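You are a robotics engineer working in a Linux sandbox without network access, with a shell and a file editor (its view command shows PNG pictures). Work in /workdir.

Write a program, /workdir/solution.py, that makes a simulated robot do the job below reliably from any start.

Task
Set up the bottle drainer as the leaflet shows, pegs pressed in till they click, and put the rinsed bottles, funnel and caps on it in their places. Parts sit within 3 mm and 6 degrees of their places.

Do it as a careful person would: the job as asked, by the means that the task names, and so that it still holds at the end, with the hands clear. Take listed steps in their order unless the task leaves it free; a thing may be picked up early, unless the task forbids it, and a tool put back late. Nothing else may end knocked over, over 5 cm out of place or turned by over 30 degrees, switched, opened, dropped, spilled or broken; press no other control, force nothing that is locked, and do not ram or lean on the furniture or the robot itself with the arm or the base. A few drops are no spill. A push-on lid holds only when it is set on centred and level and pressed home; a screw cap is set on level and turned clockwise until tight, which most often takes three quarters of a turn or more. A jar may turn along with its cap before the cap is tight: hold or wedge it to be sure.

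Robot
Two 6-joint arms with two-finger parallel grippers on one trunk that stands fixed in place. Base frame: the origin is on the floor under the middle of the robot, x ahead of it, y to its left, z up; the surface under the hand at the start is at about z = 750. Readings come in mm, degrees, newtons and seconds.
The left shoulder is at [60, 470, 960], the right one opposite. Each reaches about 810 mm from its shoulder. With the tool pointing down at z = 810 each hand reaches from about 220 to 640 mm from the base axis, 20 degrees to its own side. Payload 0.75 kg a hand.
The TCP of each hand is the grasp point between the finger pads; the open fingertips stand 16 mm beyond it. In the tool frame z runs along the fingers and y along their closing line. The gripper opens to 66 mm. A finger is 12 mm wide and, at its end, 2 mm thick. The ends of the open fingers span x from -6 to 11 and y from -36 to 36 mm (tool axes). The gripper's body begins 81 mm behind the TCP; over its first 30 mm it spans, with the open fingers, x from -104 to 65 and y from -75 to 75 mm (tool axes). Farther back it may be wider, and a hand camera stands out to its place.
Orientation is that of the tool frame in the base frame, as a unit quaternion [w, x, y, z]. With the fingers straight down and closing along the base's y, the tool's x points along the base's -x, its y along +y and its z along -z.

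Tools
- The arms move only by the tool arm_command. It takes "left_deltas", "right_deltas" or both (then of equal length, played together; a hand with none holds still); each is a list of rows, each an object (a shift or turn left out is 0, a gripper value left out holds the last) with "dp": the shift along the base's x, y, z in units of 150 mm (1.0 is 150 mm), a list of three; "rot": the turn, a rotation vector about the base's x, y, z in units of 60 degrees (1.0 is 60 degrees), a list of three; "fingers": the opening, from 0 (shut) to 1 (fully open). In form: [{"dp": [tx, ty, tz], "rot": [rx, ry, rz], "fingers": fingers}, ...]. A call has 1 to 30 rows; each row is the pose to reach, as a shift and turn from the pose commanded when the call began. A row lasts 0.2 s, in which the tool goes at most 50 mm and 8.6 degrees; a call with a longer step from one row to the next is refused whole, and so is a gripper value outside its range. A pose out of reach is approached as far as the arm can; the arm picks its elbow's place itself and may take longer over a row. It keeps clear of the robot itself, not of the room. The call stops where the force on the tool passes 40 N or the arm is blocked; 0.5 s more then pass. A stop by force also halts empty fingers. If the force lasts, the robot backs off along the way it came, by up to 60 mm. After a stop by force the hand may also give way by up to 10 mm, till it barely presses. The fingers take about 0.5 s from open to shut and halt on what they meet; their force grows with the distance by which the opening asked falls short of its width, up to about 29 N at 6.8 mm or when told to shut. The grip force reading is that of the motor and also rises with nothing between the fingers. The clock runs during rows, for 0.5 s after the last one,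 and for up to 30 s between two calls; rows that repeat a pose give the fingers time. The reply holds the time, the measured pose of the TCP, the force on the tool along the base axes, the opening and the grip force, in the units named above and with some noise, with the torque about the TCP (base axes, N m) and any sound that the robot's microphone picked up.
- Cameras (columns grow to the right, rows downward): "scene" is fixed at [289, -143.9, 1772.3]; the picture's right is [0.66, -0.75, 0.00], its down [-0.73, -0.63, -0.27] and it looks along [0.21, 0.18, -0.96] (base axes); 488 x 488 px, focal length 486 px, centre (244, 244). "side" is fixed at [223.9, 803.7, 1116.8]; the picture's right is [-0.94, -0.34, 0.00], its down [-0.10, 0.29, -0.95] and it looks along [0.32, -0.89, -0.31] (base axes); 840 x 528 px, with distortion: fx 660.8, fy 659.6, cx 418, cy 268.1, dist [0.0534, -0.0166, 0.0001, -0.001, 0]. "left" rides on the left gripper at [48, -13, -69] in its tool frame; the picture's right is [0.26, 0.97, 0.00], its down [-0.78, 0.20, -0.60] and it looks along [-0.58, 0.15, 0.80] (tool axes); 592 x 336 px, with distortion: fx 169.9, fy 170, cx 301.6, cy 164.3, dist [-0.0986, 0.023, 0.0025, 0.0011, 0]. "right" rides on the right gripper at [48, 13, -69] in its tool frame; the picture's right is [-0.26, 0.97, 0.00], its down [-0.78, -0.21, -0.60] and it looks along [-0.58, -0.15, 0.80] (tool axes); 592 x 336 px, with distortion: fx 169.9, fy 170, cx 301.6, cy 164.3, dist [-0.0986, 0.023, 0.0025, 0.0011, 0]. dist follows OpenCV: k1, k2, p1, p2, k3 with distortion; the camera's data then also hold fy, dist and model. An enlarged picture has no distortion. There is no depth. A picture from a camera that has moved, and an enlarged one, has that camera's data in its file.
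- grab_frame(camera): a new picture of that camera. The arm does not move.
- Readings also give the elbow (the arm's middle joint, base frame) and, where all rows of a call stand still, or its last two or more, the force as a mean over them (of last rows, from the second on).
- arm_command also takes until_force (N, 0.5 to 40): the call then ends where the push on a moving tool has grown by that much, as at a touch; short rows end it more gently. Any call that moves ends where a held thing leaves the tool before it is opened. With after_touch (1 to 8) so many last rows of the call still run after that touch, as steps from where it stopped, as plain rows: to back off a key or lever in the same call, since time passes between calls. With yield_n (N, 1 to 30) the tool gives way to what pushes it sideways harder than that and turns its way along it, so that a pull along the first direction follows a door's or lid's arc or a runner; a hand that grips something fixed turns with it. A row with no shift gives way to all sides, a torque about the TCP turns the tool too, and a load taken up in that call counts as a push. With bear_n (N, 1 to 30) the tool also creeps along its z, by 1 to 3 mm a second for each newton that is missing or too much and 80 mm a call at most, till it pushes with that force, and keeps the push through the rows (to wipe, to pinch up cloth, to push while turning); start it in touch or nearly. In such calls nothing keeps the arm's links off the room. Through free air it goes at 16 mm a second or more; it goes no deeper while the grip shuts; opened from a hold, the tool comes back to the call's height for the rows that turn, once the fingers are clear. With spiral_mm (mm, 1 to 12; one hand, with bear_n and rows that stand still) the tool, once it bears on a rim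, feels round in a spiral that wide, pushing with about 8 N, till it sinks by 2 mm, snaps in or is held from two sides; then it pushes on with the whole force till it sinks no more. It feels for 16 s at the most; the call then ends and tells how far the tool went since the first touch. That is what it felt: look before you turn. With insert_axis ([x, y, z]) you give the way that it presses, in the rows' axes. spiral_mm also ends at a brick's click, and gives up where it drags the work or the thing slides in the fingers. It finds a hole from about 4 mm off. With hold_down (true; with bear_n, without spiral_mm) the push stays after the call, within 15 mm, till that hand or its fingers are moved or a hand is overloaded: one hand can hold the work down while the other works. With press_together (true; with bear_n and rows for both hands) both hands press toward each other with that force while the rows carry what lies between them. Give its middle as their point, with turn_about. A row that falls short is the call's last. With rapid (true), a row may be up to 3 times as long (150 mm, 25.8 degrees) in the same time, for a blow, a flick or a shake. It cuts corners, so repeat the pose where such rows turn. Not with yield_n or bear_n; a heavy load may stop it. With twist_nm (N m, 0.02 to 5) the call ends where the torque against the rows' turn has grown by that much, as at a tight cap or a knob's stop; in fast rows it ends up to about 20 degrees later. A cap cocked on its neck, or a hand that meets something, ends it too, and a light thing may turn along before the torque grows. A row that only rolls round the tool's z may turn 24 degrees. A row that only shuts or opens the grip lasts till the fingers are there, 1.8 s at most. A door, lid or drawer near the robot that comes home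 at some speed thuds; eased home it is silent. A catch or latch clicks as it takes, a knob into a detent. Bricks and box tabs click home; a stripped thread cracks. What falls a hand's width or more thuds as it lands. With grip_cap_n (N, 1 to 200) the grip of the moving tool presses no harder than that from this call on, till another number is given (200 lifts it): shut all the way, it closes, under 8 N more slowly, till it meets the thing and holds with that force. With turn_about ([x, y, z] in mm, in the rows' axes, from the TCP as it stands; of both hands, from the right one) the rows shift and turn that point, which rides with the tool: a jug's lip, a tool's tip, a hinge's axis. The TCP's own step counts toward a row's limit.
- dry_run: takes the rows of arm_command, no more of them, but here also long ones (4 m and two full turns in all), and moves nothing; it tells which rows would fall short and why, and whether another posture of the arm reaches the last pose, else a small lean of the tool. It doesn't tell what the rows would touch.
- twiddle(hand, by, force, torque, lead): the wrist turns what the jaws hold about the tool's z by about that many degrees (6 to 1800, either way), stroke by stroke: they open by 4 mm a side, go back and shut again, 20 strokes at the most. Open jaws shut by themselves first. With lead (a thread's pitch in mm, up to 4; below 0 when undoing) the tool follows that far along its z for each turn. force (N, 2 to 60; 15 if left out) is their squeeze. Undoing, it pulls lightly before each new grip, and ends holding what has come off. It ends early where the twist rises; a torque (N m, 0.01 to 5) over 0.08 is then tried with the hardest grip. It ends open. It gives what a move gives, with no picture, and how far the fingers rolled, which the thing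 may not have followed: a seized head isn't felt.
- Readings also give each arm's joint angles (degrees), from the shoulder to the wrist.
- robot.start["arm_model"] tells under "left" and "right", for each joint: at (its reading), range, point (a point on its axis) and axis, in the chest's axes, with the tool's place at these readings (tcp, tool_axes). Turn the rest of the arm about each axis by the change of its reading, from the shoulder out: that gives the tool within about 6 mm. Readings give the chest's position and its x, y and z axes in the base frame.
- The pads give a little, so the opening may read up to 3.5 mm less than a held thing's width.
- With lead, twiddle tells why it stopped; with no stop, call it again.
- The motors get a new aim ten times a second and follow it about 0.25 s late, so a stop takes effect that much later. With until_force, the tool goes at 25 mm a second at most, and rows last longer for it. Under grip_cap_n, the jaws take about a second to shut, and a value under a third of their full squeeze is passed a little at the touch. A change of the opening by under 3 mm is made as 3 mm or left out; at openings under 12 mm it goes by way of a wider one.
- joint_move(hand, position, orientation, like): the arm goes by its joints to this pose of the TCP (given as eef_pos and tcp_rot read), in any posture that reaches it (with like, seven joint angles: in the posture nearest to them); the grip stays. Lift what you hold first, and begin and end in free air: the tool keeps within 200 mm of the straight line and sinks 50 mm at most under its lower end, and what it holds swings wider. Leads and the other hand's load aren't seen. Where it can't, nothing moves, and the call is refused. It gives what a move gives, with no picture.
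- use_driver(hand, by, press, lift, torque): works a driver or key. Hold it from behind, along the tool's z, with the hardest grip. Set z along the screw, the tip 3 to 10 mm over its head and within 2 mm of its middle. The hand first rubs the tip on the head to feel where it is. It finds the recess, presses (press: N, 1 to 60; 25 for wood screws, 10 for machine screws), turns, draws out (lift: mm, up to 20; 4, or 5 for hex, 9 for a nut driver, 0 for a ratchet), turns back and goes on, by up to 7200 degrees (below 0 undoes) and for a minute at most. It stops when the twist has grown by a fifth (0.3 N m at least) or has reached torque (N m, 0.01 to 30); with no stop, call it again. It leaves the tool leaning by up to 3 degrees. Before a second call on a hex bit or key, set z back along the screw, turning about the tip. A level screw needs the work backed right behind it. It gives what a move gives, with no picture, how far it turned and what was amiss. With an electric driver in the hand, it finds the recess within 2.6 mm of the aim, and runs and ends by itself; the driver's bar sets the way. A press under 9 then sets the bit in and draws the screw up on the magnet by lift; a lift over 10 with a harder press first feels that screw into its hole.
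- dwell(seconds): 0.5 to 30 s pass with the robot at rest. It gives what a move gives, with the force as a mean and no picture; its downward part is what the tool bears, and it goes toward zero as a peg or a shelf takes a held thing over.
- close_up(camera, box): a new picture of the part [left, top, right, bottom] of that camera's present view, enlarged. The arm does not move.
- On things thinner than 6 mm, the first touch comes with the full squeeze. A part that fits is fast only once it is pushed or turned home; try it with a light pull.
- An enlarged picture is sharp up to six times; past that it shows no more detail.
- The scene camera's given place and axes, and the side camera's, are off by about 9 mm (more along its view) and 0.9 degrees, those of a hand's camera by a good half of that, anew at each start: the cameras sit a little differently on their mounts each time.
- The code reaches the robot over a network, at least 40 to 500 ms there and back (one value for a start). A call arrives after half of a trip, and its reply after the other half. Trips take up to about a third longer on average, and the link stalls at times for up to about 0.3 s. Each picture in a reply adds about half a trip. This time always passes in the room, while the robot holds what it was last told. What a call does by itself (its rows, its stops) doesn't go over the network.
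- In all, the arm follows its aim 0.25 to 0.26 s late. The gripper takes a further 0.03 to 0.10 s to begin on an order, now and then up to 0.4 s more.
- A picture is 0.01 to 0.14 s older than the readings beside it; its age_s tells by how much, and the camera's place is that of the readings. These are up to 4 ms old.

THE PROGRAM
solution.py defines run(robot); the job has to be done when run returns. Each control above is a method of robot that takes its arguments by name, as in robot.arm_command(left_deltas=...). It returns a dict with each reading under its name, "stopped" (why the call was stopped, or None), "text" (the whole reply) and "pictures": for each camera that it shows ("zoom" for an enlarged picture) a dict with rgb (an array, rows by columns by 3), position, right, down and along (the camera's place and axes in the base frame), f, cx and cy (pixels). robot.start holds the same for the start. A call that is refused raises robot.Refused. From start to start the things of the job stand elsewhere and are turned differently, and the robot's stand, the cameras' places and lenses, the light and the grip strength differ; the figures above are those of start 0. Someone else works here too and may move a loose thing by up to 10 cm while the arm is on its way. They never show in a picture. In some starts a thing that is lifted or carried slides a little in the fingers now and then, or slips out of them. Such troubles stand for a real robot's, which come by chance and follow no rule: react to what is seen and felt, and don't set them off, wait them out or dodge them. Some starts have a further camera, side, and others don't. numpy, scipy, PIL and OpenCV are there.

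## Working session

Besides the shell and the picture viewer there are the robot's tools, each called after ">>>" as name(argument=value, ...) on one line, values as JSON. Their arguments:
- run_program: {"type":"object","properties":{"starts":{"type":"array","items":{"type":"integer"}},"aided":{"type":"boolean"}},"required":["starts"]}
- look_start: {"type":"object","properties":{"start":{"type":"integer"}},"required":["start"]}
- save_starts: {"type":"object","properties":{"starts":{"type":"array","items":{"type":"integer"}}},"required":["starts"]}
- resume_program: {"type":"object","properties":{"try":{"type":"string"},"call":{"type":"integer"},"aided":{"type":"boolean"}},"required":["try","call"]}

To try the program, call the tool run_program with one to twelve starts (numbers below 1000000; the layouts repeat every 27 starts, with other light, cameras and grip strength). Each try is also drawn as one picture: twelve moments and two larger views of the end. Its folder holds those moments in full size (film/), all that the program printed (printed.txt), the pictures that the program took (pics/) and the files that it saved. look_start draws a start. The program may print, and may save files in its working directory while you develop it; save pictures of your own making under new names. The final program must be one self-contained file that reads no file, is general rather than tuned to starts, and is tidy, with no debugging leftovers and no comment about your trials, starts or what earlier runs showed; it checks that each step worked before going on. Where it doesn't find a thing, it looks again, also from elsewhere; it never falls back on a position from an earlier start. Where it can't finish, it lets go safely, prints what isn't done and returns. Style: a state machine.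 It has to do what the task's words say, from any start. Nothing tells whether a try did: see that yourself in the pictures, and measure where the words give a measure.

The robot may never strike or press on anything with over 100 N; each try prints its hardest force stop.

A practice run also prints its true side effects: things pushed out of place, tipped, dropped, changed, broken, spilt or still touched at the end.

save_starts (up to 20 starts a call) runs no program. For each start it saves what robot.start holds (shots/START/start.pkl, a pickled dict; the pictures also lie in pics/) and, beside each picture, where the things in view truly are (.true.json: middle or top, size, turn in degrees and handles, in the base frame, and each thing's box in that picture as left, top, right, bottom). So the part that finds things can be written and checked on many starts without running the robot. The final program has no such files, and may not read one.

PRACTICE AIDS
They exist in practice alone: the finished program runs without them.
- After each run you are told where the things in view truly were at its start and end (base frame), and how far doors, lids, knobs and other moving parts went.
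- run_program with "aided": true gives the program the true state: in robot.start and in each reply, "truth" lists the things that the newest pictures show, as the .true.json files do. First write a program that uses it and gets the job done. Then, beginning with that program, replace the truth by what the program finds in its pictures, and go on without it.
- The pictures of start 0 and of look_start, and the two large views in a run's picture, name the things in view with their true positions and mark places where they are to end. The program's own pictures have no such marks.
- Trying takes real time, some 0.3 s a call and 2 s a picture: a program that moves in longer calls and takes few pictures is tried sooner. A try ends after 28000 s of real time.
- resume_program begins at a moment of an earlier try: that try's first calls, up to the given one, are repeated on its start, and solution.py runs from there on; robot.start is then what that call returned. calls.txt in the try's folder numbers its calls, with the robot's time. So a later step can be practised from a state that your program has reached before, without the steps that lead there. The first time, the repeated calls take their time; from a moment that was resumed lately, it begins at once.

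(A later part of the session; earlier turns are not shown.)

```bash
cd /workdir; cat src/f_eyes.py; cat dev/hooks.py dev/build.py dev/all.py dev/logv.py
```

```text
# ---------------------------------------------------------------- looking

RESTING = [8, 8, .8, .4, .4, 5]         # how far a guess may be off: along and about x, y and z
LEANING = [8, 8, 5, 6, 6, 6]
IN_HAND = [4, .8, 4, 1.5, 5, 3]
SEATED = [3, 3, 2, 3, 3, 5]
REGIONS = {'left': ((-260, 160), (90, 480)), 'middle': ((-260, 160), (-200, 200)), 'right': ((-270, 140), (-480, -90))}


def attitudes(shape, fallen=False):
    """The ways in which a thing rests on a plane: as it was laid out, or as it may lie after a fall."""
    if not fallen:
        rests = [spin(Y, -90) if shape.kind == 'bottle' else np.eye(4)]
    elif shape.kind == 'bottle':
        rests = [spin(Y, -90), spin(X, 180), spin(X, 90)]
    else:
        rests = [spin(Y, tilt) for tilt in {'peg': [92], 'funnel': [0, 108], 'cap': [0, 90], 'rail': [0]}[shape.kind]]
    poses = []
    for rest in rests:
        rest = shift(0, 0, -carry_balls(rest, shape.balls).dot([0, 0, 1, -1]).min()) @ rest
        upright = shape.round and abs(rest[Z, Z]) > .99
        poses.append(spin(Z, np.arange(1 if upright else 30) * 12.0) @ rest)
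    return np.concatenate(poses)


class Eyes:
    """Takes pictures and finds things in them."""

    def __init__(self, robot, arms, room):
        self.robot, self.arms, self.room = robot, {arm.name: arm for arm in arms}, room
        self.scene = camera_pose(robot.start['pictures']['scene'])
        self.white = {camera: np.array([212., 212., 192.]) for camera in ('scene', 'left', 'right')}

    def look(self, camera, points, whole=False):
        """A view of some points, enlarged as far as they allow; the arms are masked out."""
        pose = self.scene if camera == 'scene' else self.arms[camera].camera()
        first = self.robot.start['pictures'][camera]
        size, local = np.array(first['rgb'].shape[1::-1]), carry(inv(pose), points)
        local[:, Z] = np.maximum(local[:, Z], np.abs(local[:, :2]).max(1) / 2)
        pixels = cv2.projectPoints(local, np.zeros(3), np.zeros(3), lens(first), first.get('dist'))[0][:, 0]
        low, high = np.clip(pixels.min(0) - 8, 0, size), np.clip(pixels.max(0) + 8, 0, size)
        half = size * max(((high - low) / size).max(), 1 / 6) / 2
        if whole or half[X] > .42 * size[X]:
            picture = self.robot.grab_frame(camera=camera)['pictures'][camera]
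        else:
            middle = np.clip((low + high) / 2, half + .01, size - half - .01)
            picture = self.robot.close_up(camera=camera, box=[*middle - half, *middle + half])['pictures']['zoom']
        view = View(picture, pose, self.white[camera])
        view.camera = camera
        for arm in self.arms.values():
            balls = arm.balls(load=False) + [0, 0, 0, 1.5 if arm.name == camera else 4]
            view.hide_balls(balls[view.project(balls[:, :3])[1] < local[:, Z].max()])
        return view

    def without_clutter(self, view, thing=None, point=None):
        """The view with the other things masked out, or those that may stand in front of a point."""
        cover = np.zeros_like(view.hidden)
        for other in self.room.things:
            pose = self.room.pose(other)
            if other is not thing and pose is not None:
                middle = carry(pose, [other.shape.middle])[0]
                if point is None or norm(middle - at(view.pose)) < norm(point - at(view.pose)):
                    cover |= view.silhouette(other.shape, pose)
        return view.masked(cover, 5)

    def fit(self, views, thing, guess, spread, about=None, reach=6.0):
        middle = carry(guess, [thing.shape.middle])[0]
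        views = [self.without_clutter(view, thing, middle) for view in views]
        return Fit(views, thing.shape, thing.colour, guess, spread, about, reach)

    def fit_deck(self, view, guess, spread, reach):
        return Fit([self.without_clutter(view)], DRAINER, 'white', guess, spread, guess, reach)

    def search_deck(self, view, middle, half, turns, spread):
        """Finds the drainer in a view from a rough idea of where it is."""
        hits = spot(view, DRAINER, 'white', shift(0, 0, DECK) @ spin(Z, turns), middle, half)
        fits = []
        for _, pose in hits[:3]:
            if self.room.deck is not None and view.camera == 'scene':
                self.room.deck = pose
            elif not fits:
                self.white[view.camera] = whiteness(view, pose)
                view.rgb = (view.raw / self.white[view.camera]).astype(np.float32)
            fits.append(self.fit_deck(view, pose, spread, 12))
        return max(fits, key=lambda fit: fit.support)

    def find_drainer(self):
        """The first sight of the drainer also levels the scene camera."""
        room, first = self.room, self.room.deck is None
        view = self.look('scene', grid([240, 740], [-340, 250], [TABLE]))
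        free = np.array([1, 1, first, first, first, 1]) + .03
        fit = self.search_deck(view, (480, -50), (190, 200), np.arange(-24, 25, 4), free * [15, 15, 12, 1, 1, 4])
        room.deck = fit.pose
        fit = self.fit_deck(self.look('scene', around(DRAINER, fit.pose, 15)), fit.pose, free * [5, 5, 9, 1, 1, 2], 4)
        room.deck = None if first and fit.support < .5 else level(fit.pose, DECK)
        if fit.support < .5:
            raise Trouble('the drainer is not to be seen')
        if first:
            self.scene = room.deck @ inv(fit.pose) @ self.scene
            room.add_backdrop()

    def region(self, name):
        """A scene view of a part of the table, with its middle and half size."""
        limits = np.array(REGIONS[name], float) + self.room.centre[:, None]
        view = self.look('scene', grid(*limits, [TABLE, TABLE + 60]))
        return view, limits.mean(1), np.ptp(limits, axis=1) / 2 - 20

    def find_tray(self, region, shape, colour):
        view, middle, half = region
        hits = spot(view, shape, colour, shift(0, 0, TRAY_RIM) @ spin(Z, np.arange(-12, 13, 3)), middle, half)
        fits = [Fit([view], shape, colour, pose, [8, 8, 2, .4, .4, 6], reach=5) for _, pose in hits[:3]]
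        pose = max(fits, key=lambda fit: fit.support).pose
        self.room.add_tray(shape, pose)
        return pose

    def search(self, region, thing, fallen):
        """The best fit of a thing in a region, among the spots where nothing known lies."""
        view, middle, half = region
        shape, free, fits = thing.shape, self.without_clutter(view), []
        hits = spot(free, shape, thing.colour, shift(0, 0, TRAY) @ attitudes(shape, fallen), middle, half, 3)
        for score, pose in hits[:12 if fallen else 6]:
            centre = carry(pose, [shape.middle])
            seen = view.back(view.project(centre)[0], centre[0, Z] + self.room.floor(centre[0]) - TRAY)
            if score > .15:
                fits.append(self.fit([view], thing, shift((seen - centre)[0]) @ pose, RESTING, reach=5))
        return max((fit for fit in fits if fit.seen > 40), key=lambda fit: fit.support, default=None)

    def find_parts(self):
        """Finds the trays and whatever is neither in its place nor in a hand."""
        room, regions = self.room, {name: self.region(name) for name in ('left', 'right')}
        room.trays = []
        self.find_tray(regions['left'], BOTTLE_TRAY, 'black')
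        holder = level(self.find_tray(regions['right'], PARTS_TRAY, 'blue'), HOLDER_TOP) @ shift(69, 0, 0)
        holder = level(Fit([regions['right'][0]], HOLDER, 'black', holder, RESTING).pose, HOLDER_TOP)
        room.trays += [solid.placed(holder) for solid in HOLDER.solids]
        held = [arm.held for arm in self.arms.values()]
        loose_things = [thing for thing in room.things if thing.seat is None and thing not in held]
        for thing in loose_things:
            thing.pose = None if thing.slot is None else holder @ shift(0, thing.slot, 0)
        for fallen, enough in ((False, .7), (True, .7), (True, .5)):
            for thing in loose_things:
                if thing.pose is None and (fallen or thing.shape.kind != 'peg'):
                    if fallen and 'middle' not in regions:
                        regions['middle'] = self.region('middle')
                    names = regions if fallen else ['right' if thing.shape in (CAP, RAIL) else 'left']
                    fits = [fit for fit in (self.search(regions[name], thing, fallen) for name in names) if fit]
                    best = max(fits, key=lambda fit: fit.support, default=None)
                    thing.pose = best.pose if best and best.support > enough else None

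    def compare(self, arm, other, thing, guess, spread, about=None):
        """Finds the deck and a thing near it with both hands' cameras: the deck as this arm meets it, and a fit."""
        room = self.room
        points = np.r_[around(DRAINER, room.deck, 0), around(thing.shape, guess, 5)]
        side, own = self.look(other.name, points), self.look(arm.name, points, whole=True)
        fit = self.fit_deck(side.masked(side.silhouette(thing.shape, guess), 15), room.deck, [3, 3, 1, .25, .25, 1], 6)
        if fit.support < .45 and fit.seen > 80:
            raise Trouble('the drainer is not where it was')
        deck = seen = fit.pose if fit.seen > 80 else room.deck
        room.deck = level(deck, DECK)
        fit = self.fit_deck(own.masked(own.silhouette(thing.shape, guess), 15), room.deck, [1.5, 1.5, 1, .25, .25, .3], 2.5)
        deck = fit.pose if fit.support > .6 and fit.seen > 40 else room.deck
        side.pose = deck @ inv(seen) @ side.pose
        return deck, self.fit([own, side], thing, guess, spread, about)


# ---- development hooks
import pickle,time,traceback,os
np.set_printoptions(precision=2,suppress=True,linewidth=200)
class G: fits=[]; views=[]; calls=[]; job=None; t=0; n=0; truth={}; resume=None; lines=[]; summary=[]; most=8; loud=False
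class Spy:
    def __init__(s,r): s.r=r; s.start=r.start; s.Refused=r.Refused
    def __getattr__(s,name):
        def call(**kw):
            G.n+=1; r=getattr(s.r,name)(**kw); G.t=r.get('time',G.t)
            if r.get('truth'): G.truth=r['truth']
            if name in('arm_command','joint_move'):
                extra=[l for l in r['text'].split('\n') if not l.startswith(('left','right','time','chest'))]
                if any(extra): say('  reply:',' | '.join(extra))
            else: G.pic=r.get('pictures')
            return r
        return call
def say(*a):
    G.lines.append('[%d %.0f] '%(G.n,G.t)+' '.join(map(str,a)))
    if G.loud or os.environ.get('LOUD'): print(G.lines[-1],flush=True)
_look=Eyes.look
def look(s,camera,*a,**k):
    v=_look(s,camera,*a,**k); v.id=len(G.views)
    G.views.append(dict(n=G.n,camera=camera,jpg=cv2.imencode('.png',v.raw)[1],lens=v.lens,q={h:x.q.copy() for h,x in s.arms.items()},opening={h:x.opening for h,x in s.arms.items()},truth=G.truth,pose=v.pose.copy()))
    return v
Eyes.look=look
_fit=Fit.__init__
def fit(s,views,shape,colour,guess,spread,about=None,reach=6.,**k):
    _fit(s,views,shape,colour,guess,spread,about,reach,**k)
    name=[k for k,v in globals().items() if v is shape][0]
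    G.fits.append(dict(n=G.n,views=[(v.id,v.pose.copy(),cv2.imencode('.png',v.hidden)[1],G.job.eyes.white[v.camera].copy()) for v in views],shape=name,colour=colour,guess=guess,spread=spread,about=about,reach=reach,pose=s.pose,support=s.support,seen=s.seen))
    say('    fit#%d'%(len(G.fits)-1),name,colour,[v.camera for v in views],'sup %.2f/%d'%(s.support,s.seen),s.step)
Fit.__init__=fit
_send=Arm.send
def send(s,path,opening=None,**k):
    a0=s.aim.copy(); _send(s,path,opening,**k)
    G.calls.append(dict(n=G.n,t=G.t,h=s.name,path=np.array(path),a0=a0,aim=s.aim.copy(),q=s.q.copy(),way=s.way.copy(),trim=s.trim.copy(),opening=s.opening,held=s.held and s.held.name,F=s.reply[s.name+'_ft_force'],M=s.reply[s.name+'_wrist_torque'],who=traceback.extract_stack()[-2].name))
Arm.send=send
_settle=Arm.settle
def settle(s,tool,*a,**k):
    n=G.n; _settle(s,tool,*a,**k); say('    settle',s.name,G.n-n,'err',change(tool,s.tool()),'q',s.q.round(0))
Arm.settle=settle
def state_of(j):
    mv=j.move and (j.move.cost,j.move.arm.name,j.move.grip,j.move.drop)
    return dict(arms={a.name:{k:getattr(a,k) for k in('errors','mount','aim','way','trim','grip')}|{'held':a.held and a.held.name} for a in j.arms},
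      deck=j.room.deck,centre=j.room.centre,solids={k:[(s.pose,s.half,s.radius) for s in getattr(j.room,k)] for k in('furniture','trays')},
      things={t.name:(t.pose,t.seat,t.home,t.slot,t.done,t.tries) for t in j.room.things},scene=j.eyes.scene,white=dict(j.eyes.white),thing=j.thing and j.thing.name,move=mv,
      extra={k:v for k,v in vars(j).items() if isinstance(v,(np.ndarray,float,int))})
def restore(j,st):
    for a in j.arms:
        d=dict(st['arms'][a.name]); h=d.pop('held'); vars(a).update(d); a.held=h and thing(h)
    j.room.deck=st['deck']; j.room.centre=st['centre']; j.eyes.scene=st['scene']; j.eyes.white=st['white']; vars(j).update(st['extra'])
    for k,v in st['solids'].items(): setattr(j.room,k,[Solid(*s) for s in v])
    for t in j.room.things: t.pose,t.seat,t.home,t.slot,t.done,t.tries=st['things'][t.name]
    j.thing=st['thing'] and thing(st['thing']); m=st['move']; j.move=m and Move(m[0],getattr(j,m[1]),m[2],m[3])
STATES={}
def mark(name):
    STATES[G.n]=pickle.loads(pickle.dumps(dict(state_of(G.job),state=name)))
def dump(): pickle.dump(dict(views=G.views,fits=G.fits,calls=G.calls,states=STATES),open('log.pkl','wb'))
def thing(name): return [t for t in G.job.room.things if t.name==name][0]
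def desc(g):
    z=g[:3,Z]; p=at(g@shift(1.5,0,6)); return 'h%.0f tilt%.0f head%.0f roll%d'%(p[Z],np.degrees(np.arccos(-z[Z])),np.degrees(np.arctan2(z[Y],z[X])),0 if g[Z,X]<=0 else 180)
def machine(j,stop=None):
    state=getattr(j,G.resume[1]['state']) if G.resume else j.start
    while state:
        name=state.__name__; mark(name)
        if stop and stop(j,name): break
        if name!='choose': say('==',name,j.thing and j.thing.name,j.move and name not in('fetch','survey') and j.move.arm.name+' '+desc(j.move.grip) or '','cpu %.0f'%time.process_time())
        try: state=state()
        except (Trouble,j.left.robot.Refused) as trouble:
            say('TROUBLE',name,j.thing and j.thing.name,trouble); G.summary.append(f'{G.n} {name} {j.thing and j.thing.name}: {trouble}')
            state=j.recover if j.troubles<G.most else None
        if name=='check' and j.thing.seat is not None:
            say('  seat',untwist(inv(j.thing.place)@j.thing.seat),'miss',np.array(j.thing.miss()))
            if not j.thing.done: G.summary.append(f'{G.n} redo {j.thing.name} {np.array(j.thing.miss())}')
        if name=='survey': say('  found',' '.join(t.name+str(carry(t.pose,[t.shape.middle])[0].round().astype(int)) if t.pose is not None else t.name+'?' for t in j.room.things if t.seat is None and t.slot is None))
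        if name=='calibrate': say('  errors',j.right.errors,j.left.errors,'deck',at(j.room.deck),yaw(j.room.deck))
def dev(body):
    def run(robot):
        spy=Spy(robot)
        if G.resume:
            G.n=G.resume[0]; spy.start=dict(spy.dwell(seconds=.5)); spy.start['pictures']={c:spy.grab_frame(camera=c)['pictures'][c] for c in('scene','left','right')}
        G.job=Job(spy)
        if G.resume: restore(G.job,G.resume[1])
        try: body(G.job)
        except Exception: traceback.print_exc(file=__import__('sys').stdout); G.summary.append(traceback.format_exc()[-400:])
        finally:
            dump(); open('trace.txt','w').write('\n'.join(G.lines)+'\n')
            print('SUMMARY done %d/18;'%sum(t.done for t in G.job.room.things),' | '.join(G.summary)[:1500])
    return run
_measure=Job.measure
def measure(j):
    r=_measure(j); a=j.move.arm; say('  measure slide %.1f'%r,'offset',j.offset(),'turn',change(j.over_place(0),a.tool())[3:]); return r
Job.measure=measure
_steer=Arm.steer
def steer(s,tool,*a,**k): _steer(s,tool,*a,**k); say('    steer',s.name,'err',change(tool,s.tool()))
Arm.steer=steer
_push=Arm.push
def push(s,aims,point,forces): _push(s,aims,point,forces); say('    push',forces[-1],'offset',G.job.offset(),'F',s.reply[s.name+'_ft_force'])
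Arm.push=push
_fingers=Arm.fingers
def fingers(s,opening,*a,**k):
    _fingers(s,opening,*a,**k)
    if opening==0: say('    gripped',s.name,s.opening,'N',s.reply[s.name+'_finger_force'])
Arm.fingers=fingers
"""python build.py [dev files...] [@RUN:CALL]  -> solution.py"""
import sys,glob,pickle,base64,zlib
src=''.join(open(f).read() for f in sorted(glob.glob('/workdir/src/[a-z]_*.py')))
for f in sys.argv[1:]:
    if f[0]=='@':
        run,call=f[1:].split(':'); L=pickle.load(open(glob.glob(f'/workdir/runs/{run}*')[0]+'/log.pkl','rb'))
        src+=f'\nG.resume=({int(call)},pickle.loads(__import__("zlib").decompress(__import__("base64").b64decode({base64.b64encode(zlib.compress(pickle.dumps(L["states"][int(call)])))!r}))))\n'
    else: src+='\n\n'+open('/workdir/dev/'+f).read()
open('/workdir/solution.py','w').write(src.rstrip()+'\n'); compile(src,'solution.py','exec'); print(len(src.splitlines()),'lines')
run=dev(machine)
"""python logv.py RUN f82 f85 v30 ... : draws fits (f) or plain views (v) of a run's log into v/log.png"""
from lib import *
def getlog(run):
    d=glob.glob(f'/workdir/runs/{run}*')[0] if not os.path.isdir(run) else run
    return pickle.load(open(d+'/log.pkl','rb'))
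def mkview(L,i,pose=None,hidden=None,white=(212,212,192)):
    d=L['views'][i]; v=View.__new__(View); v.raw=cv2.imdecode(d['jpg'],1); v.lens=d['lens']; v.pose=d['pose'] if pose is None else pose
    v.rgb=(v.raw/np.asarray(white)).astype(np.float32); v.size=np.array(v.raw.shape[1::-1]); v.camera=d['camera']
    v.hidden=np.zeros(v.raw.shape[:2],np.uint8) if hidden is None else cv2.imdecode(hidden,0); return v
def fitviews(L,k): return [mkview(L,*x) for x in L['fits'][k]['views']]
def crop(im,v,shape,pose,scale,m=25):
    u,d=v.project(carry(pose,shape.corners)); u=u[d>12]*scale
    if not len(u): return im
    lo=np.clip(u.min(0)-m*scale,0,np.array(im.shape[1::-1])-20).astype(int); hi=np.maximum(np.clip(u.max(0)+m*scale,0,im.shape[1::-1]).astype(int),lo+20); return im[lo[1]:hi[1],lo[0]:hi[0]]
def fitsize(im,W=640,H=480):
    s=min(W/im.shape[1],H/im.shape[0]); return cv2.resize(im,None,fx=s,fy=s,interpolation=cv2.INTER_AREA if s<1 else cv2.INTER_CUBIC)
def dots(im,v,shape,pose,scale,col):
    P,n=outline(v,shape,pose,True)
    if len(P):
        for u in (v.project(carry(pose,P))[0]+.5)*scale-.5: cv2.circle(im,(int(round(u[0])),int(round(u[1]))),0 if scale<2 else 1,col,-1)
def show(v,shape,poses,label='',whole=False,W=640,H=480):
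    u,d=v.project(carry(poses[0][0],shape.corners)); u=np.clip(u[d>12],0,v.size)
    ext=v.size if whole or not len(u) else np.minimum(np.ptp(u,axis=0)+50,v.size); s=min(W/ext[0],H/ext[1],4)
    im=draw(v,[],s)
    for p,c in poses: dots(im,v,shape,p,s,c)
    if not whole: im=crop(im,v,shape,poses[0][0],s)
    im=np.ascontiguousarray(im[:H,:W]); cv2.putText(im,label,(3,14),0,.5,(255,255,0),1); return im
if __name__=='__main__':
    L=getlog(sys.argv[1]); ims=[]; args=[a for a in sys.argv[2:] if a[0]!='-']; n=2 if len(args)<=3 else 3; W,H=(640,440) if n==2 else (500,380)
    for a in args:
        k=int(a[1:])
        if a[0] in 'fF':
            f=L['fits'][k]; sh=globals()[f['shape']]
            for v in fitviews(L,k): ims.append(show(v,sh,[(f['pose'],(255,0,0))]+([(f['guess'],(0,0,255))] if '-g' in sys.argv else []),f'{a} {v.camera} {f["support"]:.2f}',a[0]=='F',W,H))
        else:
            v=mkview(L,k); im=fitsize(draw(v,[]),W,H); cv2.putText(im,f'{a} n{L["views"][k]["n"]} {v.camera}',(3,14),0,.5,(255,255,0),1); ims.append(im)
    save('/workdir/v/log.png',tile(ims,min(n,len(ims)))); print(len(L['views']),'views',len(L['fits']),'fits')
```

```bash
cd /workdir; grep -v "fit#\|settle" runs/016_start13/trace.txt | awk -F'[][ ]' '$2>=205' | cut -c1-190 | head -220
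```

```text
[205 395]   measure slide 0.4 offset [ 0.63  0.74 28.45] turn [ 0.17 -0.68 -0.02]
[209 400]   measure slide 0.1 offset [ 0.18 -0.19 20.83] turn [-0.04  0.43 -0.16]
[209 400] == press cap rail right h28 tilt14 head0 roll0 cpu 26
[210 403]     push 4 offset [ 0.31 -0.59  4.  ] F [0.5, -1.4, 9.5]
[211 404]     push 12 offset [ 0.51 -0.49  3.99] F [0.5, 2.5, 20.7]
[212 406]     push 16 offset [ 0.51 -0.49  3.99] F [1.0, 0.2, 24.4]
[213 407]     push 22 offset [ 0.55 -0.6   3.99] F [1.3, 4.6, 31.3]
[215 409] TROUBLE press cap rail the cap rail did not snap in
[215 409] == recover cap rail right h28 tilt14 head0 roll0 cpu 26
[215 409] == survey cap rail  cpu 26
[221 419]   found cap rail? funnel[459 224 787] green bottle[455 298 771] pink bottle[458 373 771] purple bottle[297 230 770] orange bottle[300 305 770] yellow bottle[303 380 770] cap 1[ 298
[221 419] == align cap rail right h28 tilt14 head0 roll0 cpu 28
[226 434]   measure slide 2.6 offset [-0.19 -0.01 29.29] turn [-1.13 -0.21 -0.37]
[230 439]   measure slide 0.3 offset [ 0.49  0.8  21.17] turn [ 0.22  0.29 -0.37]
[230 439] == press cap rail right h28 tilt14 head0 roll0 cpu 28
[231 442]     push 4 offset [ 0.29 -1.19  4.02] F [0.2, -1.1, 10.6]
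[232 443]     push 12 offset [ 0.46 -1.2   3.93] F [4.7, 7.8, 21.8]
[233 444]     push 16 offset [ 0.63 -1.26  3.94] F [3.0, 4.5, 25.4]
[234 446]     push 22 offset [ 0.51 -1.35  3.83] F [6.8, 12.1, 32.0]
[236 448] TROUBLE press cap rail the cap rail did not snap in
[236 448] == recover cap rail right h28 tilt14 head0 roll0 cpu 28
[236 448] == survey cap rail  cpu 28
[242 458]   found cap rail? funnel[459 224 787] green bottle[455 298 771] pink bottle[458 373 771] purple bottle[297 230 770] orange bottle[300 305 770] yellow bottle[303 380 770] cap 1[ 298
[242 458] == align cap rail right h28 tilt14 head5 roll0 cpu 31
[247 473]   measure slide 1.7 offset [-0.39  0.2  27.77] turn [-0.56 -0.59 -0.22]
[250 476]   measure slide 0.3 offset [ 0.58  0.9  21.4 ] turn [ 0.48  0.18 -0.12]
[250 476] == press cap rail right h28 tilt14 head5 roll0 cpu 31
[251 478]     push 4 offset [-0.63 -0.9  -0.09] F [2.2, 1.0, 4.2]
[252 480]     push 12 offset [-0.51 -1.08 -0.43] F [1.2, 2.0, 15.6]
[253 481]     push 16 offset [-0.38 -1.08 -0.42] F [1.0, -0.1, 19.6]
[254 482]     push 22 offset [-0.33 -1.16 -0.54] F [5.3, 5.8, 26.0]
[256 485] TROUBLE press cap rail the cap rail did not snap in
[256 485] == recover cap rail right h28 tilt14 head5 roll0 cpu 31
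[256 485] == survey cap rail  cpu 31
[262 494]   found cap rail? funnel[459 224 787] green bottle[455 298 771] pink bottle[458 373 771] purple bottle[297 230 770] orange bottle[300 305 770] yellow bottle[303 380 770] cap 1[ 298
[262 494] == put_back cap rail right h28 tilt14 head7 roll0 cpu 34
[265 507]     steer right err [-0.11  0.4   1.33  0.05 -0.21  0.34]
[267 510] == fetch left short peg  cpu 34
[271 519]     steer right err [-0.23 -0.05  0.06 -0.04 -0.05 -0.16]
[272 520]     gripped right 7.8 N 33.1
[273 522] == align left short peg right h49 tilt45 head-45 roll0 cpu 35
[277 531]   measure slide 3.4 offset [-4.12  0.85 27.53] turn [0.01 0.08 0.8 ]
[282 539]   measure slide 0.1 offset [ 1.06  1.83 19.16] turn [ 0.51  0.03 -0.18]
[287 547]   measure slide 0.2 offset [-0.35 -0.35 17.47] turn [ 0.17  0.23 -0.03]
[287 547] == press left short peg right h48 tilt45 head30 roll0 cpu 36
[288 549]     push 4 offset [-0.04  0.43  5.32] F [1.2, 2.3, 9.7]
[289 551]   reply: heard: snap
[289 551]     push 12 offset [-1.51 -1.4  -0.13] F [-2.0, -8.3, 17.6]
[292 555] == fetch middle short peg  cpu 36
[297 567]     steer right err [ 0.16 -1.15  0.76 -0.16  0.01  0.08]
[298 568]     gripped right 8.0 N 32.8
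[299 570] == align middle short peg right h37 tilt45 head-60 roll0 cpu 36
[303 580]   measure slide 3.7 offset [-6.32  4.23 28.56] turn [ 0.98 -0.14  0.84]
[308 587]   measure slide 0.2 offset [ 0.15 -0.02 20.79] turn [ 0.04 -0.32 -0.15]
[308 587] == press middle short peg right h37 tilt45 head0 roll0 cpu 37
[309 590]     push 4 offset [-0.51  0.33  4.51] F [-4.8, -11.6, 11.9]
[310 591]   reply: heard: snap
[310 591]     push 12 offset [-1.27 -0.2  -0.45] F [1.9, 4.2, 17.9]
[313 596] == fetch right short peg  cpu 37
[318 609]     steer right err [-1.13  0.39  0.55  0.2   0.    0.15]
[319 610]     gripped right 8.4 N 33.0
[320 611] == align right short peg right h37 tilt45 head-60 roll0 cpu 38
[324 621]   measure slide 4.2 offset [-5.04  3.87 27.03] turn [ 0.61 -0.76  0.84]
[327 624]   measure slide 0.4 offset [ 1.32  0.3  19.85] turn [ 0.27 -0.07  0.02]
[332 631]   measure slide 0.6 offset [ 0.04  0.11 18.78] turn [ 0.06  0.15 -0.  ]
[332 631] == press right short peg right h37 tilt45 head-15 roll0 cpu 38
[333 633]     push 4 offset [0.23 0.3  4.74] F [-3.4, -5.9, 10.3]
[334 635]   reply: heard: snap
[334 635]     push 12 offset [-0.72  0.12 -0.28] F [3.0, 4.1, 17.4]
[337 639] == fetch funnel  cpu 38
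[343 655]     steer left err [ 0.17 -0.64  0.99 -0.07 -0.2   0.08]
[344 656]     gripped left 16.8 N 32.9
[345 657] == align funnel left h60 tilt50 head30 roll0 cpu 39
[350 672]   measure slide 1.1 offset [ -0.03  -0.4  152.41] turn [-0.42  0.06 -0.53]
[355 679]   measure slide 1.6 offset [  0.9    0.75 143.06] turn [ 0.13 -0.69  0.03]
[355 679] == lower funnel left h61 tilt50 head-0 roll0 cpu 40
[356 682]     steer left err [-0.29 -0.34 -0.24  0.37 -0.04  0.14]
[357 685]     steer left err [-0.42  0.89  0.5  -0.33 -0.04 -0.05]
[358 687]     steer left err [-1.36  2.43 -5.1   0.76  0.64 -0.  ]
[359 688]     steer left err [ 0.45  0.83  0.58 -0.15  0.03  0.32]
[361 690] == check funnel left h61 tilt50 head-0 roll0 cpu 40
[363 690]   seat [  0.14  -0.61  -0.31   0.3    0.12 -29.74] miss [1.03 0.31]
[363 690] == fetch green bottle  cpu 40
[367 700]     steer left err [-0.31 -0.03  0.21 -0.19  0.11  0.43]
[368 702]     gripped left 43.3 N 32.7
[369 703] == hand_over green bottle left h76 tilt90 head180 roll180 cpu 40
[373 719]     steer right err [-0.42 -0.11 -4.98 -0.77  0.01  0.18]
[378 726]     steer right err [-0.07 -0.48 -0.31  0.1   0.09 -0.15]
[379 728]     gripped right 42.0 N 32.7
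[379 728] TROUBLE hand_over green bottle the fingers did not close on the green bottle
[379 728] == recover green bottle left h76 tilt90 head180 roll180 cpu 41
[381 730] == survey green bottle  cpu 41
[388 744]   found cap rail[ 359 -294  776] green bottle? pink bottle[458 373 771] purple bottle[297 230 770] orange bottle[300 305 770] yellow bottle[303 380 770] cap 1[ 293 -294  763] cap 2
[388 744] == align green bottle left h76 tilt90 head-180 roll180 cpu 43
[388 744] == hand_over green bottle left h76 tilt90 head-180 roll180 cpu 43
[392 760]     steer right err [-1.5  -0.27  0.57 -0.31  0.23  0.07]
[396 764]     steer right err [-0.31 -0.88  0.45  0.18 -0.13  0.1 ]
[397 766]     gripped right 41.8 N 32.4
[397 766] TROUBLE hand_over green bottle the fingers did not close on the green bottle
```

```bash
cd /workdir; grep -v "fit#\|settle" runs/016_start13/trace.txt | awk -F'[][ ]' '$2>=397' | cut -c1-190 | head -60; echo; for s in 7 19; do grep -v "fit#\|settle" runs/016_start$s/trace.txt | grep -A9 "== press cap rail" | cut -c1-150 | grep -v "found\|survey\|recover"|head -50; done; grep -v "fit#\|settle" runs/016_start13/trace.txt | grep -B2 -A5 "== press cap rail" | head -24 | cut -c1-150
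```

```text
[397 766]     gripped right 41.8 N 32.4
[397 766] TROUBLE hand_over green bottle the fingers did not close on the green bottle

[113 226] == press cap rail right h29 tilt35 head0 roll0 cpu 14
[114 229]     push 4 offset [ 0.07 -0.16  3.78] F [1.7, 2.2, 9.3]
[115 230]     push 12 offset [0.14 0.03 3.51] F [2.1, 5.3, 19.8]
[116 231]     push 16 offset [0.04 0.12 3.51] F [1.8, 7.3, 23.1]
[117 233]     push 22 offset [-0.02 -0.03  3.27] F [0.9, -2.6, 29.4]
[119 235] TROUBLE press cap rail the cap rail did not snap in
[125 245] == align cap rail right h29 tilt35 head0 roll0 cpu 16
--
[140 274] == press cap rail right h29 tilt35 head0 roll0 cpu 16
[141 277]     push 4 offset [-0.94 -1.25 -0.12] F [-0.6, -6.5, 4.5]
[142 278]     push 12 offset [-1.   -1.35 -0.82] F [1.7, -1.5, 13.2]
[143 279]     push 16 offset [-0.94 -1.18 -0.91] F [2.1, 2.3, 19.5]
[144 281]     push 22 offset [-1.07 -1.27 -1.12] F [5.8, 13.8, 25.3]
[146 283] TROUBLE press cap rail the cap rail did not snap in
[152 293] == align cap rail right h29 tilt34 head3 roll0 cpu 19
--
[162 316] == press cap rail right h29 tilt34 head3 roll0 cpu 19
[163 318]     push 4 offset [-0.11 -0.39  3.37] F [-0.2, 0.9, 10.1]
[164 320]     push 12 offset [-0.13 -0.3   3.17] F [2.8, 10.2, 20.7]
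[165 321]     push 16 offset [-0.25 -0.3   3.17] F [2.5, 1.2, 23.9]
[166 322]     push 22 offset [-0.33 -0.12  2.97] F [2.6, 6.4, 30.4]
[168 325] TROUBLE press cap rail the cap rail did not snap in
[174 335] == align cap rail right h29 tilt34 head3 roll0 cpu 22
--
[184 357] == press cap rail right h29 tilt34 head3 roll0 cpu 22
[185 360]     push 4 offset [-1.05 -0.89 -0.3 ] F [-0.5, -5.3, 7.1]
[186 361]     push 12 offset [-1.09 -0.76 -0.49] F [3.5, 6.2, 17.5]
[187 362]     push 16 offset [-1.09 -0.64 -0.6 ] F [0.5, -0.9, 21.1]
[188 364]     push 22 offset [-1.2  -0.65 -0.79] F [4.8, 11.4, 28.6]
[190 366] TROUBLE press cap rail the cap rail did not snap in
[196 376] == align cap rail right h30 tilt33 head4 roll0 cpu 24
--
[209 401] == press cap rail right h30 tilt33 head4 roll0 cpu 25
[210 404]     push 4 offset [-0.93 -1.16 -0.28] F [0.2, -1.3, 5.1]
[211 405]     push 12 offset [-0.94 -1.14 -0.61] F [1.1, 2.3, 16.8]
[212 406]     push 16 offset [-0.95 -1.   -0.7 ] F [3.6, 7.2, 21.0]
[213 408]     push 22 offset [-1.02 -0.95 -1.12] F [1.4, -1.6, 27.2]
[215 410] TROUBLE press cap rail the cap rail did not snap in
[221 420] == align cap rail right h29 tilt33 head5 roll0 cpu 27
--
[230 440] == press cap rail right h29 tilt33 head5 roll0 cpu 28
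[231 442]     push 4 offset [-1.14 -0.98 -0.72] F [1.3, 0.4, 4.4]
[232 444]     push 12 offset [-0.99 -0.88 -1.11] F [5.4, 15.8, 14.7]
[233 445]     push 16 offset [-1.09 -0.89 -1.21] F [4.4, 7.9, 19.0]
[234 447]     push 22 offset [-1.22 -0.9  -1.41] F [2.5, 1.6, 25.4]
[236 449] TROUBLE press cap rail the cap rail did not snap in
[242 459] == put_back cap rail right h29 tilt32 head5 roll0 cpu 30
[147 296] == press cap rail right h28 tilt45 head-0 roll0 cpu 17
[148 298]     push 4 offset [-0.76 -0.71  0.18] F [-1.0, -7.5, 5.2]
[149 300]     push 12 offset [-0.4 -0.9 -0.7] F [0.7, -1.4, 15.4]
[150 301]     push 16 offset [-0.38 -0.64 -1.52] F [7.7, 9.4, 20.0]
[151 302]     push 22 offset [-1.36 -0.74 -2.9 ] F [7.4, 5.8, 22.7]
[153 305] TROUBLE press cap rail the cap rail did not snap in
[159 314] == align cap rail right h33 tilt46 head2 roll0 cpu 19
--
[169 335] == press cap rail right h33 tilt46 head2 roll0 cpu 19
[170 338]     push 4 offset [-0.6  -1.24 -0.64] F [1.6, 2.8, 6.4]
[171 339]     push 12 offset [-0.51 -1.43 -0.72] F [-0.2, -5.0, 15.5]
[172 341]     push 16 offset [-0.69 -1.16 -1.54] F [6.6, 9.5, 19.9]
[173 342]     push 22 offset [-1.01 -1.35 -2.68] F [6.7, 6.7, 25.3]
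[175 344] TROUBLE press cap rail the cap rail did not snap in
[181 353] == align cap rail right h31 tilt44 head3 roll0 cpu 21
--
[189 369] == press cap rail right h31 tilt44 head3 roll0 cpu 22
[190 372]     push 4 offset [-1.02 -1.34 -0.12] F [4.1, 4.4, 4.5]
[191 374]     push 12 offset [-1.13 -1.62 -0.96] F [0.0, -3.2, 14.6]
[192 375]     push 16 offset [-1.05 -1.75 -0.95] F [1.8, -2.5, 19.6]
[193 376]     push 22 offset [-1.13 -1.76 -1.37] F [9.6, 8.8, 25.4]
[195 379] TROUBLE press cap rail the cap rail did not snap in
[201 387] == align cap rail right h30 tilt42 head8 roll0 cpu 24
--
[210 406] == press cap rail right h30 tilt42 head8 roll0 cpu 24
[211 408]     push 4 offset [-0.09  0.22  3.74] F [0.4, 0.4, 8.5]
[212 410]     push 12 offset [0.13 0.15 3.64] F [1.5, 0.5, 17.5]
[213 411]     push 16 offset [ 0.01 -0.    3.6 ] F [3.1, 3.1, 22.3]
[214 412]     push 22 offset [ 0.01 -0.32  3.51] F [8.8, 9.4, 28.5]
[216 415] TROUBLE press cap rail the cap rail did not snap in
[222 424] == align cap rail right h29 tilt41 head8 roll0 cpu 26
--
[230 440] == press cap rail right h29 tilt41 head8 roll0 cpu 27
[231 443]     push 4 offset [-0.94 -1.01 -0.  ] F [0.2, -2.2, 5.0]
[232 444]     push 12 offset [-0.61 -1.28 -0.4 ] F [1.4, -2.0, 14.2]
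[233 445]     push 16 offset [-0.58 -1.36 -0.4 ] F [4.7, 1.9, 16.4]
[234 447]     push 22 offset [-0.81 -1.42 -0.69] F [10.7, 9.8, 21.9]
[236 449] TROUBLE press cap rail the cap rail did not snap in
[237 452]   reply: stopped in row 7 (right hand): the held thing left the tool; the commanded pose is now the measured one
[142 279]   measure slide 0.1 offset [ 1.65  0.92 22.16] turn [ 0.19 -0.37 -0.39]
[146 284]   measure slide 0.1 offset [ 0.51  0.55 20.  ] turn [ 0.06 -0.16  0.12]
[146 284] == press cap rail right h28 tilt15 head0 roll0 cpu 17
[147 286]     push 4 offset [-0.78 -1.09  0.04] F [-4.4, -8.0, 2.9]
[148 288]     push 12 offset [-0.69 -1.14 -0.07] F [0.5, -0.1, 14.2]
[149 289]     push 16 offset [-0.68 -1.24 -0.08] F [0.3, -1.7, 19.9]
[150 291]     push 22 offset [-0.69 -1.33 -0.17] F [-0.9, -4.3, 24.0]
[152 293] TROUBLE press cap rail the cap rail did not snap in
--
[163 318]   measure slide 0.4 offset [-0.22  0.09 28.01] turn [-0.04 -0.76  0.2 ]
[166 320]   measure slide 0.3 offset [ 0.4   1.11 21.67] turn [ 0.35  0.1  -0.04]
[166 320] == press cap rail right h28 tilt15 head1 roll0 cpu 20
[167 323]     push 4 offset [-0.8  -0.77 -0.21] F [-0.8, -2.0, 4.1]
[168 325]     push 12 offset [-0.75 -0.87 -0.21] F [1.2, 2.1, 15.6]
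[169 326]     push 16 offset [-0.75 -0.92 -0.24] F [1.4, 0.3, 19.4]
[170 327]     push 22 offset [-0.74 -1.   -0.23] F [-0.1, -3.2, 24.2]
[172 330] TROUBLE press cap rail the cap rail did not snap in
--
[183 354]   measure slide 0.3 offset [ 0.06  1.39 28.44] turn [ 0.1  -0.96  0.22]
[188 362]   measure slide 0.1 offset [ 0.37  0.18 21.48] turn [ 0.06 -0.11 -0.24]
[188 362] == press cap rail right h28 tilt15 head0 roll0 cpu 23
[189 364]     push 4 offset [-0.77 -0.57  0.06] F [2.7, 2.3, 6.5]
[190 366]     push 12 offset [-0.62 -0.68 -0.44] F [1.1, 2.1, 16.4]
[191 367]     push 16 offset [-0.79 -0.72 -0.45] F [-1.3, -6.5, 18.6]
```

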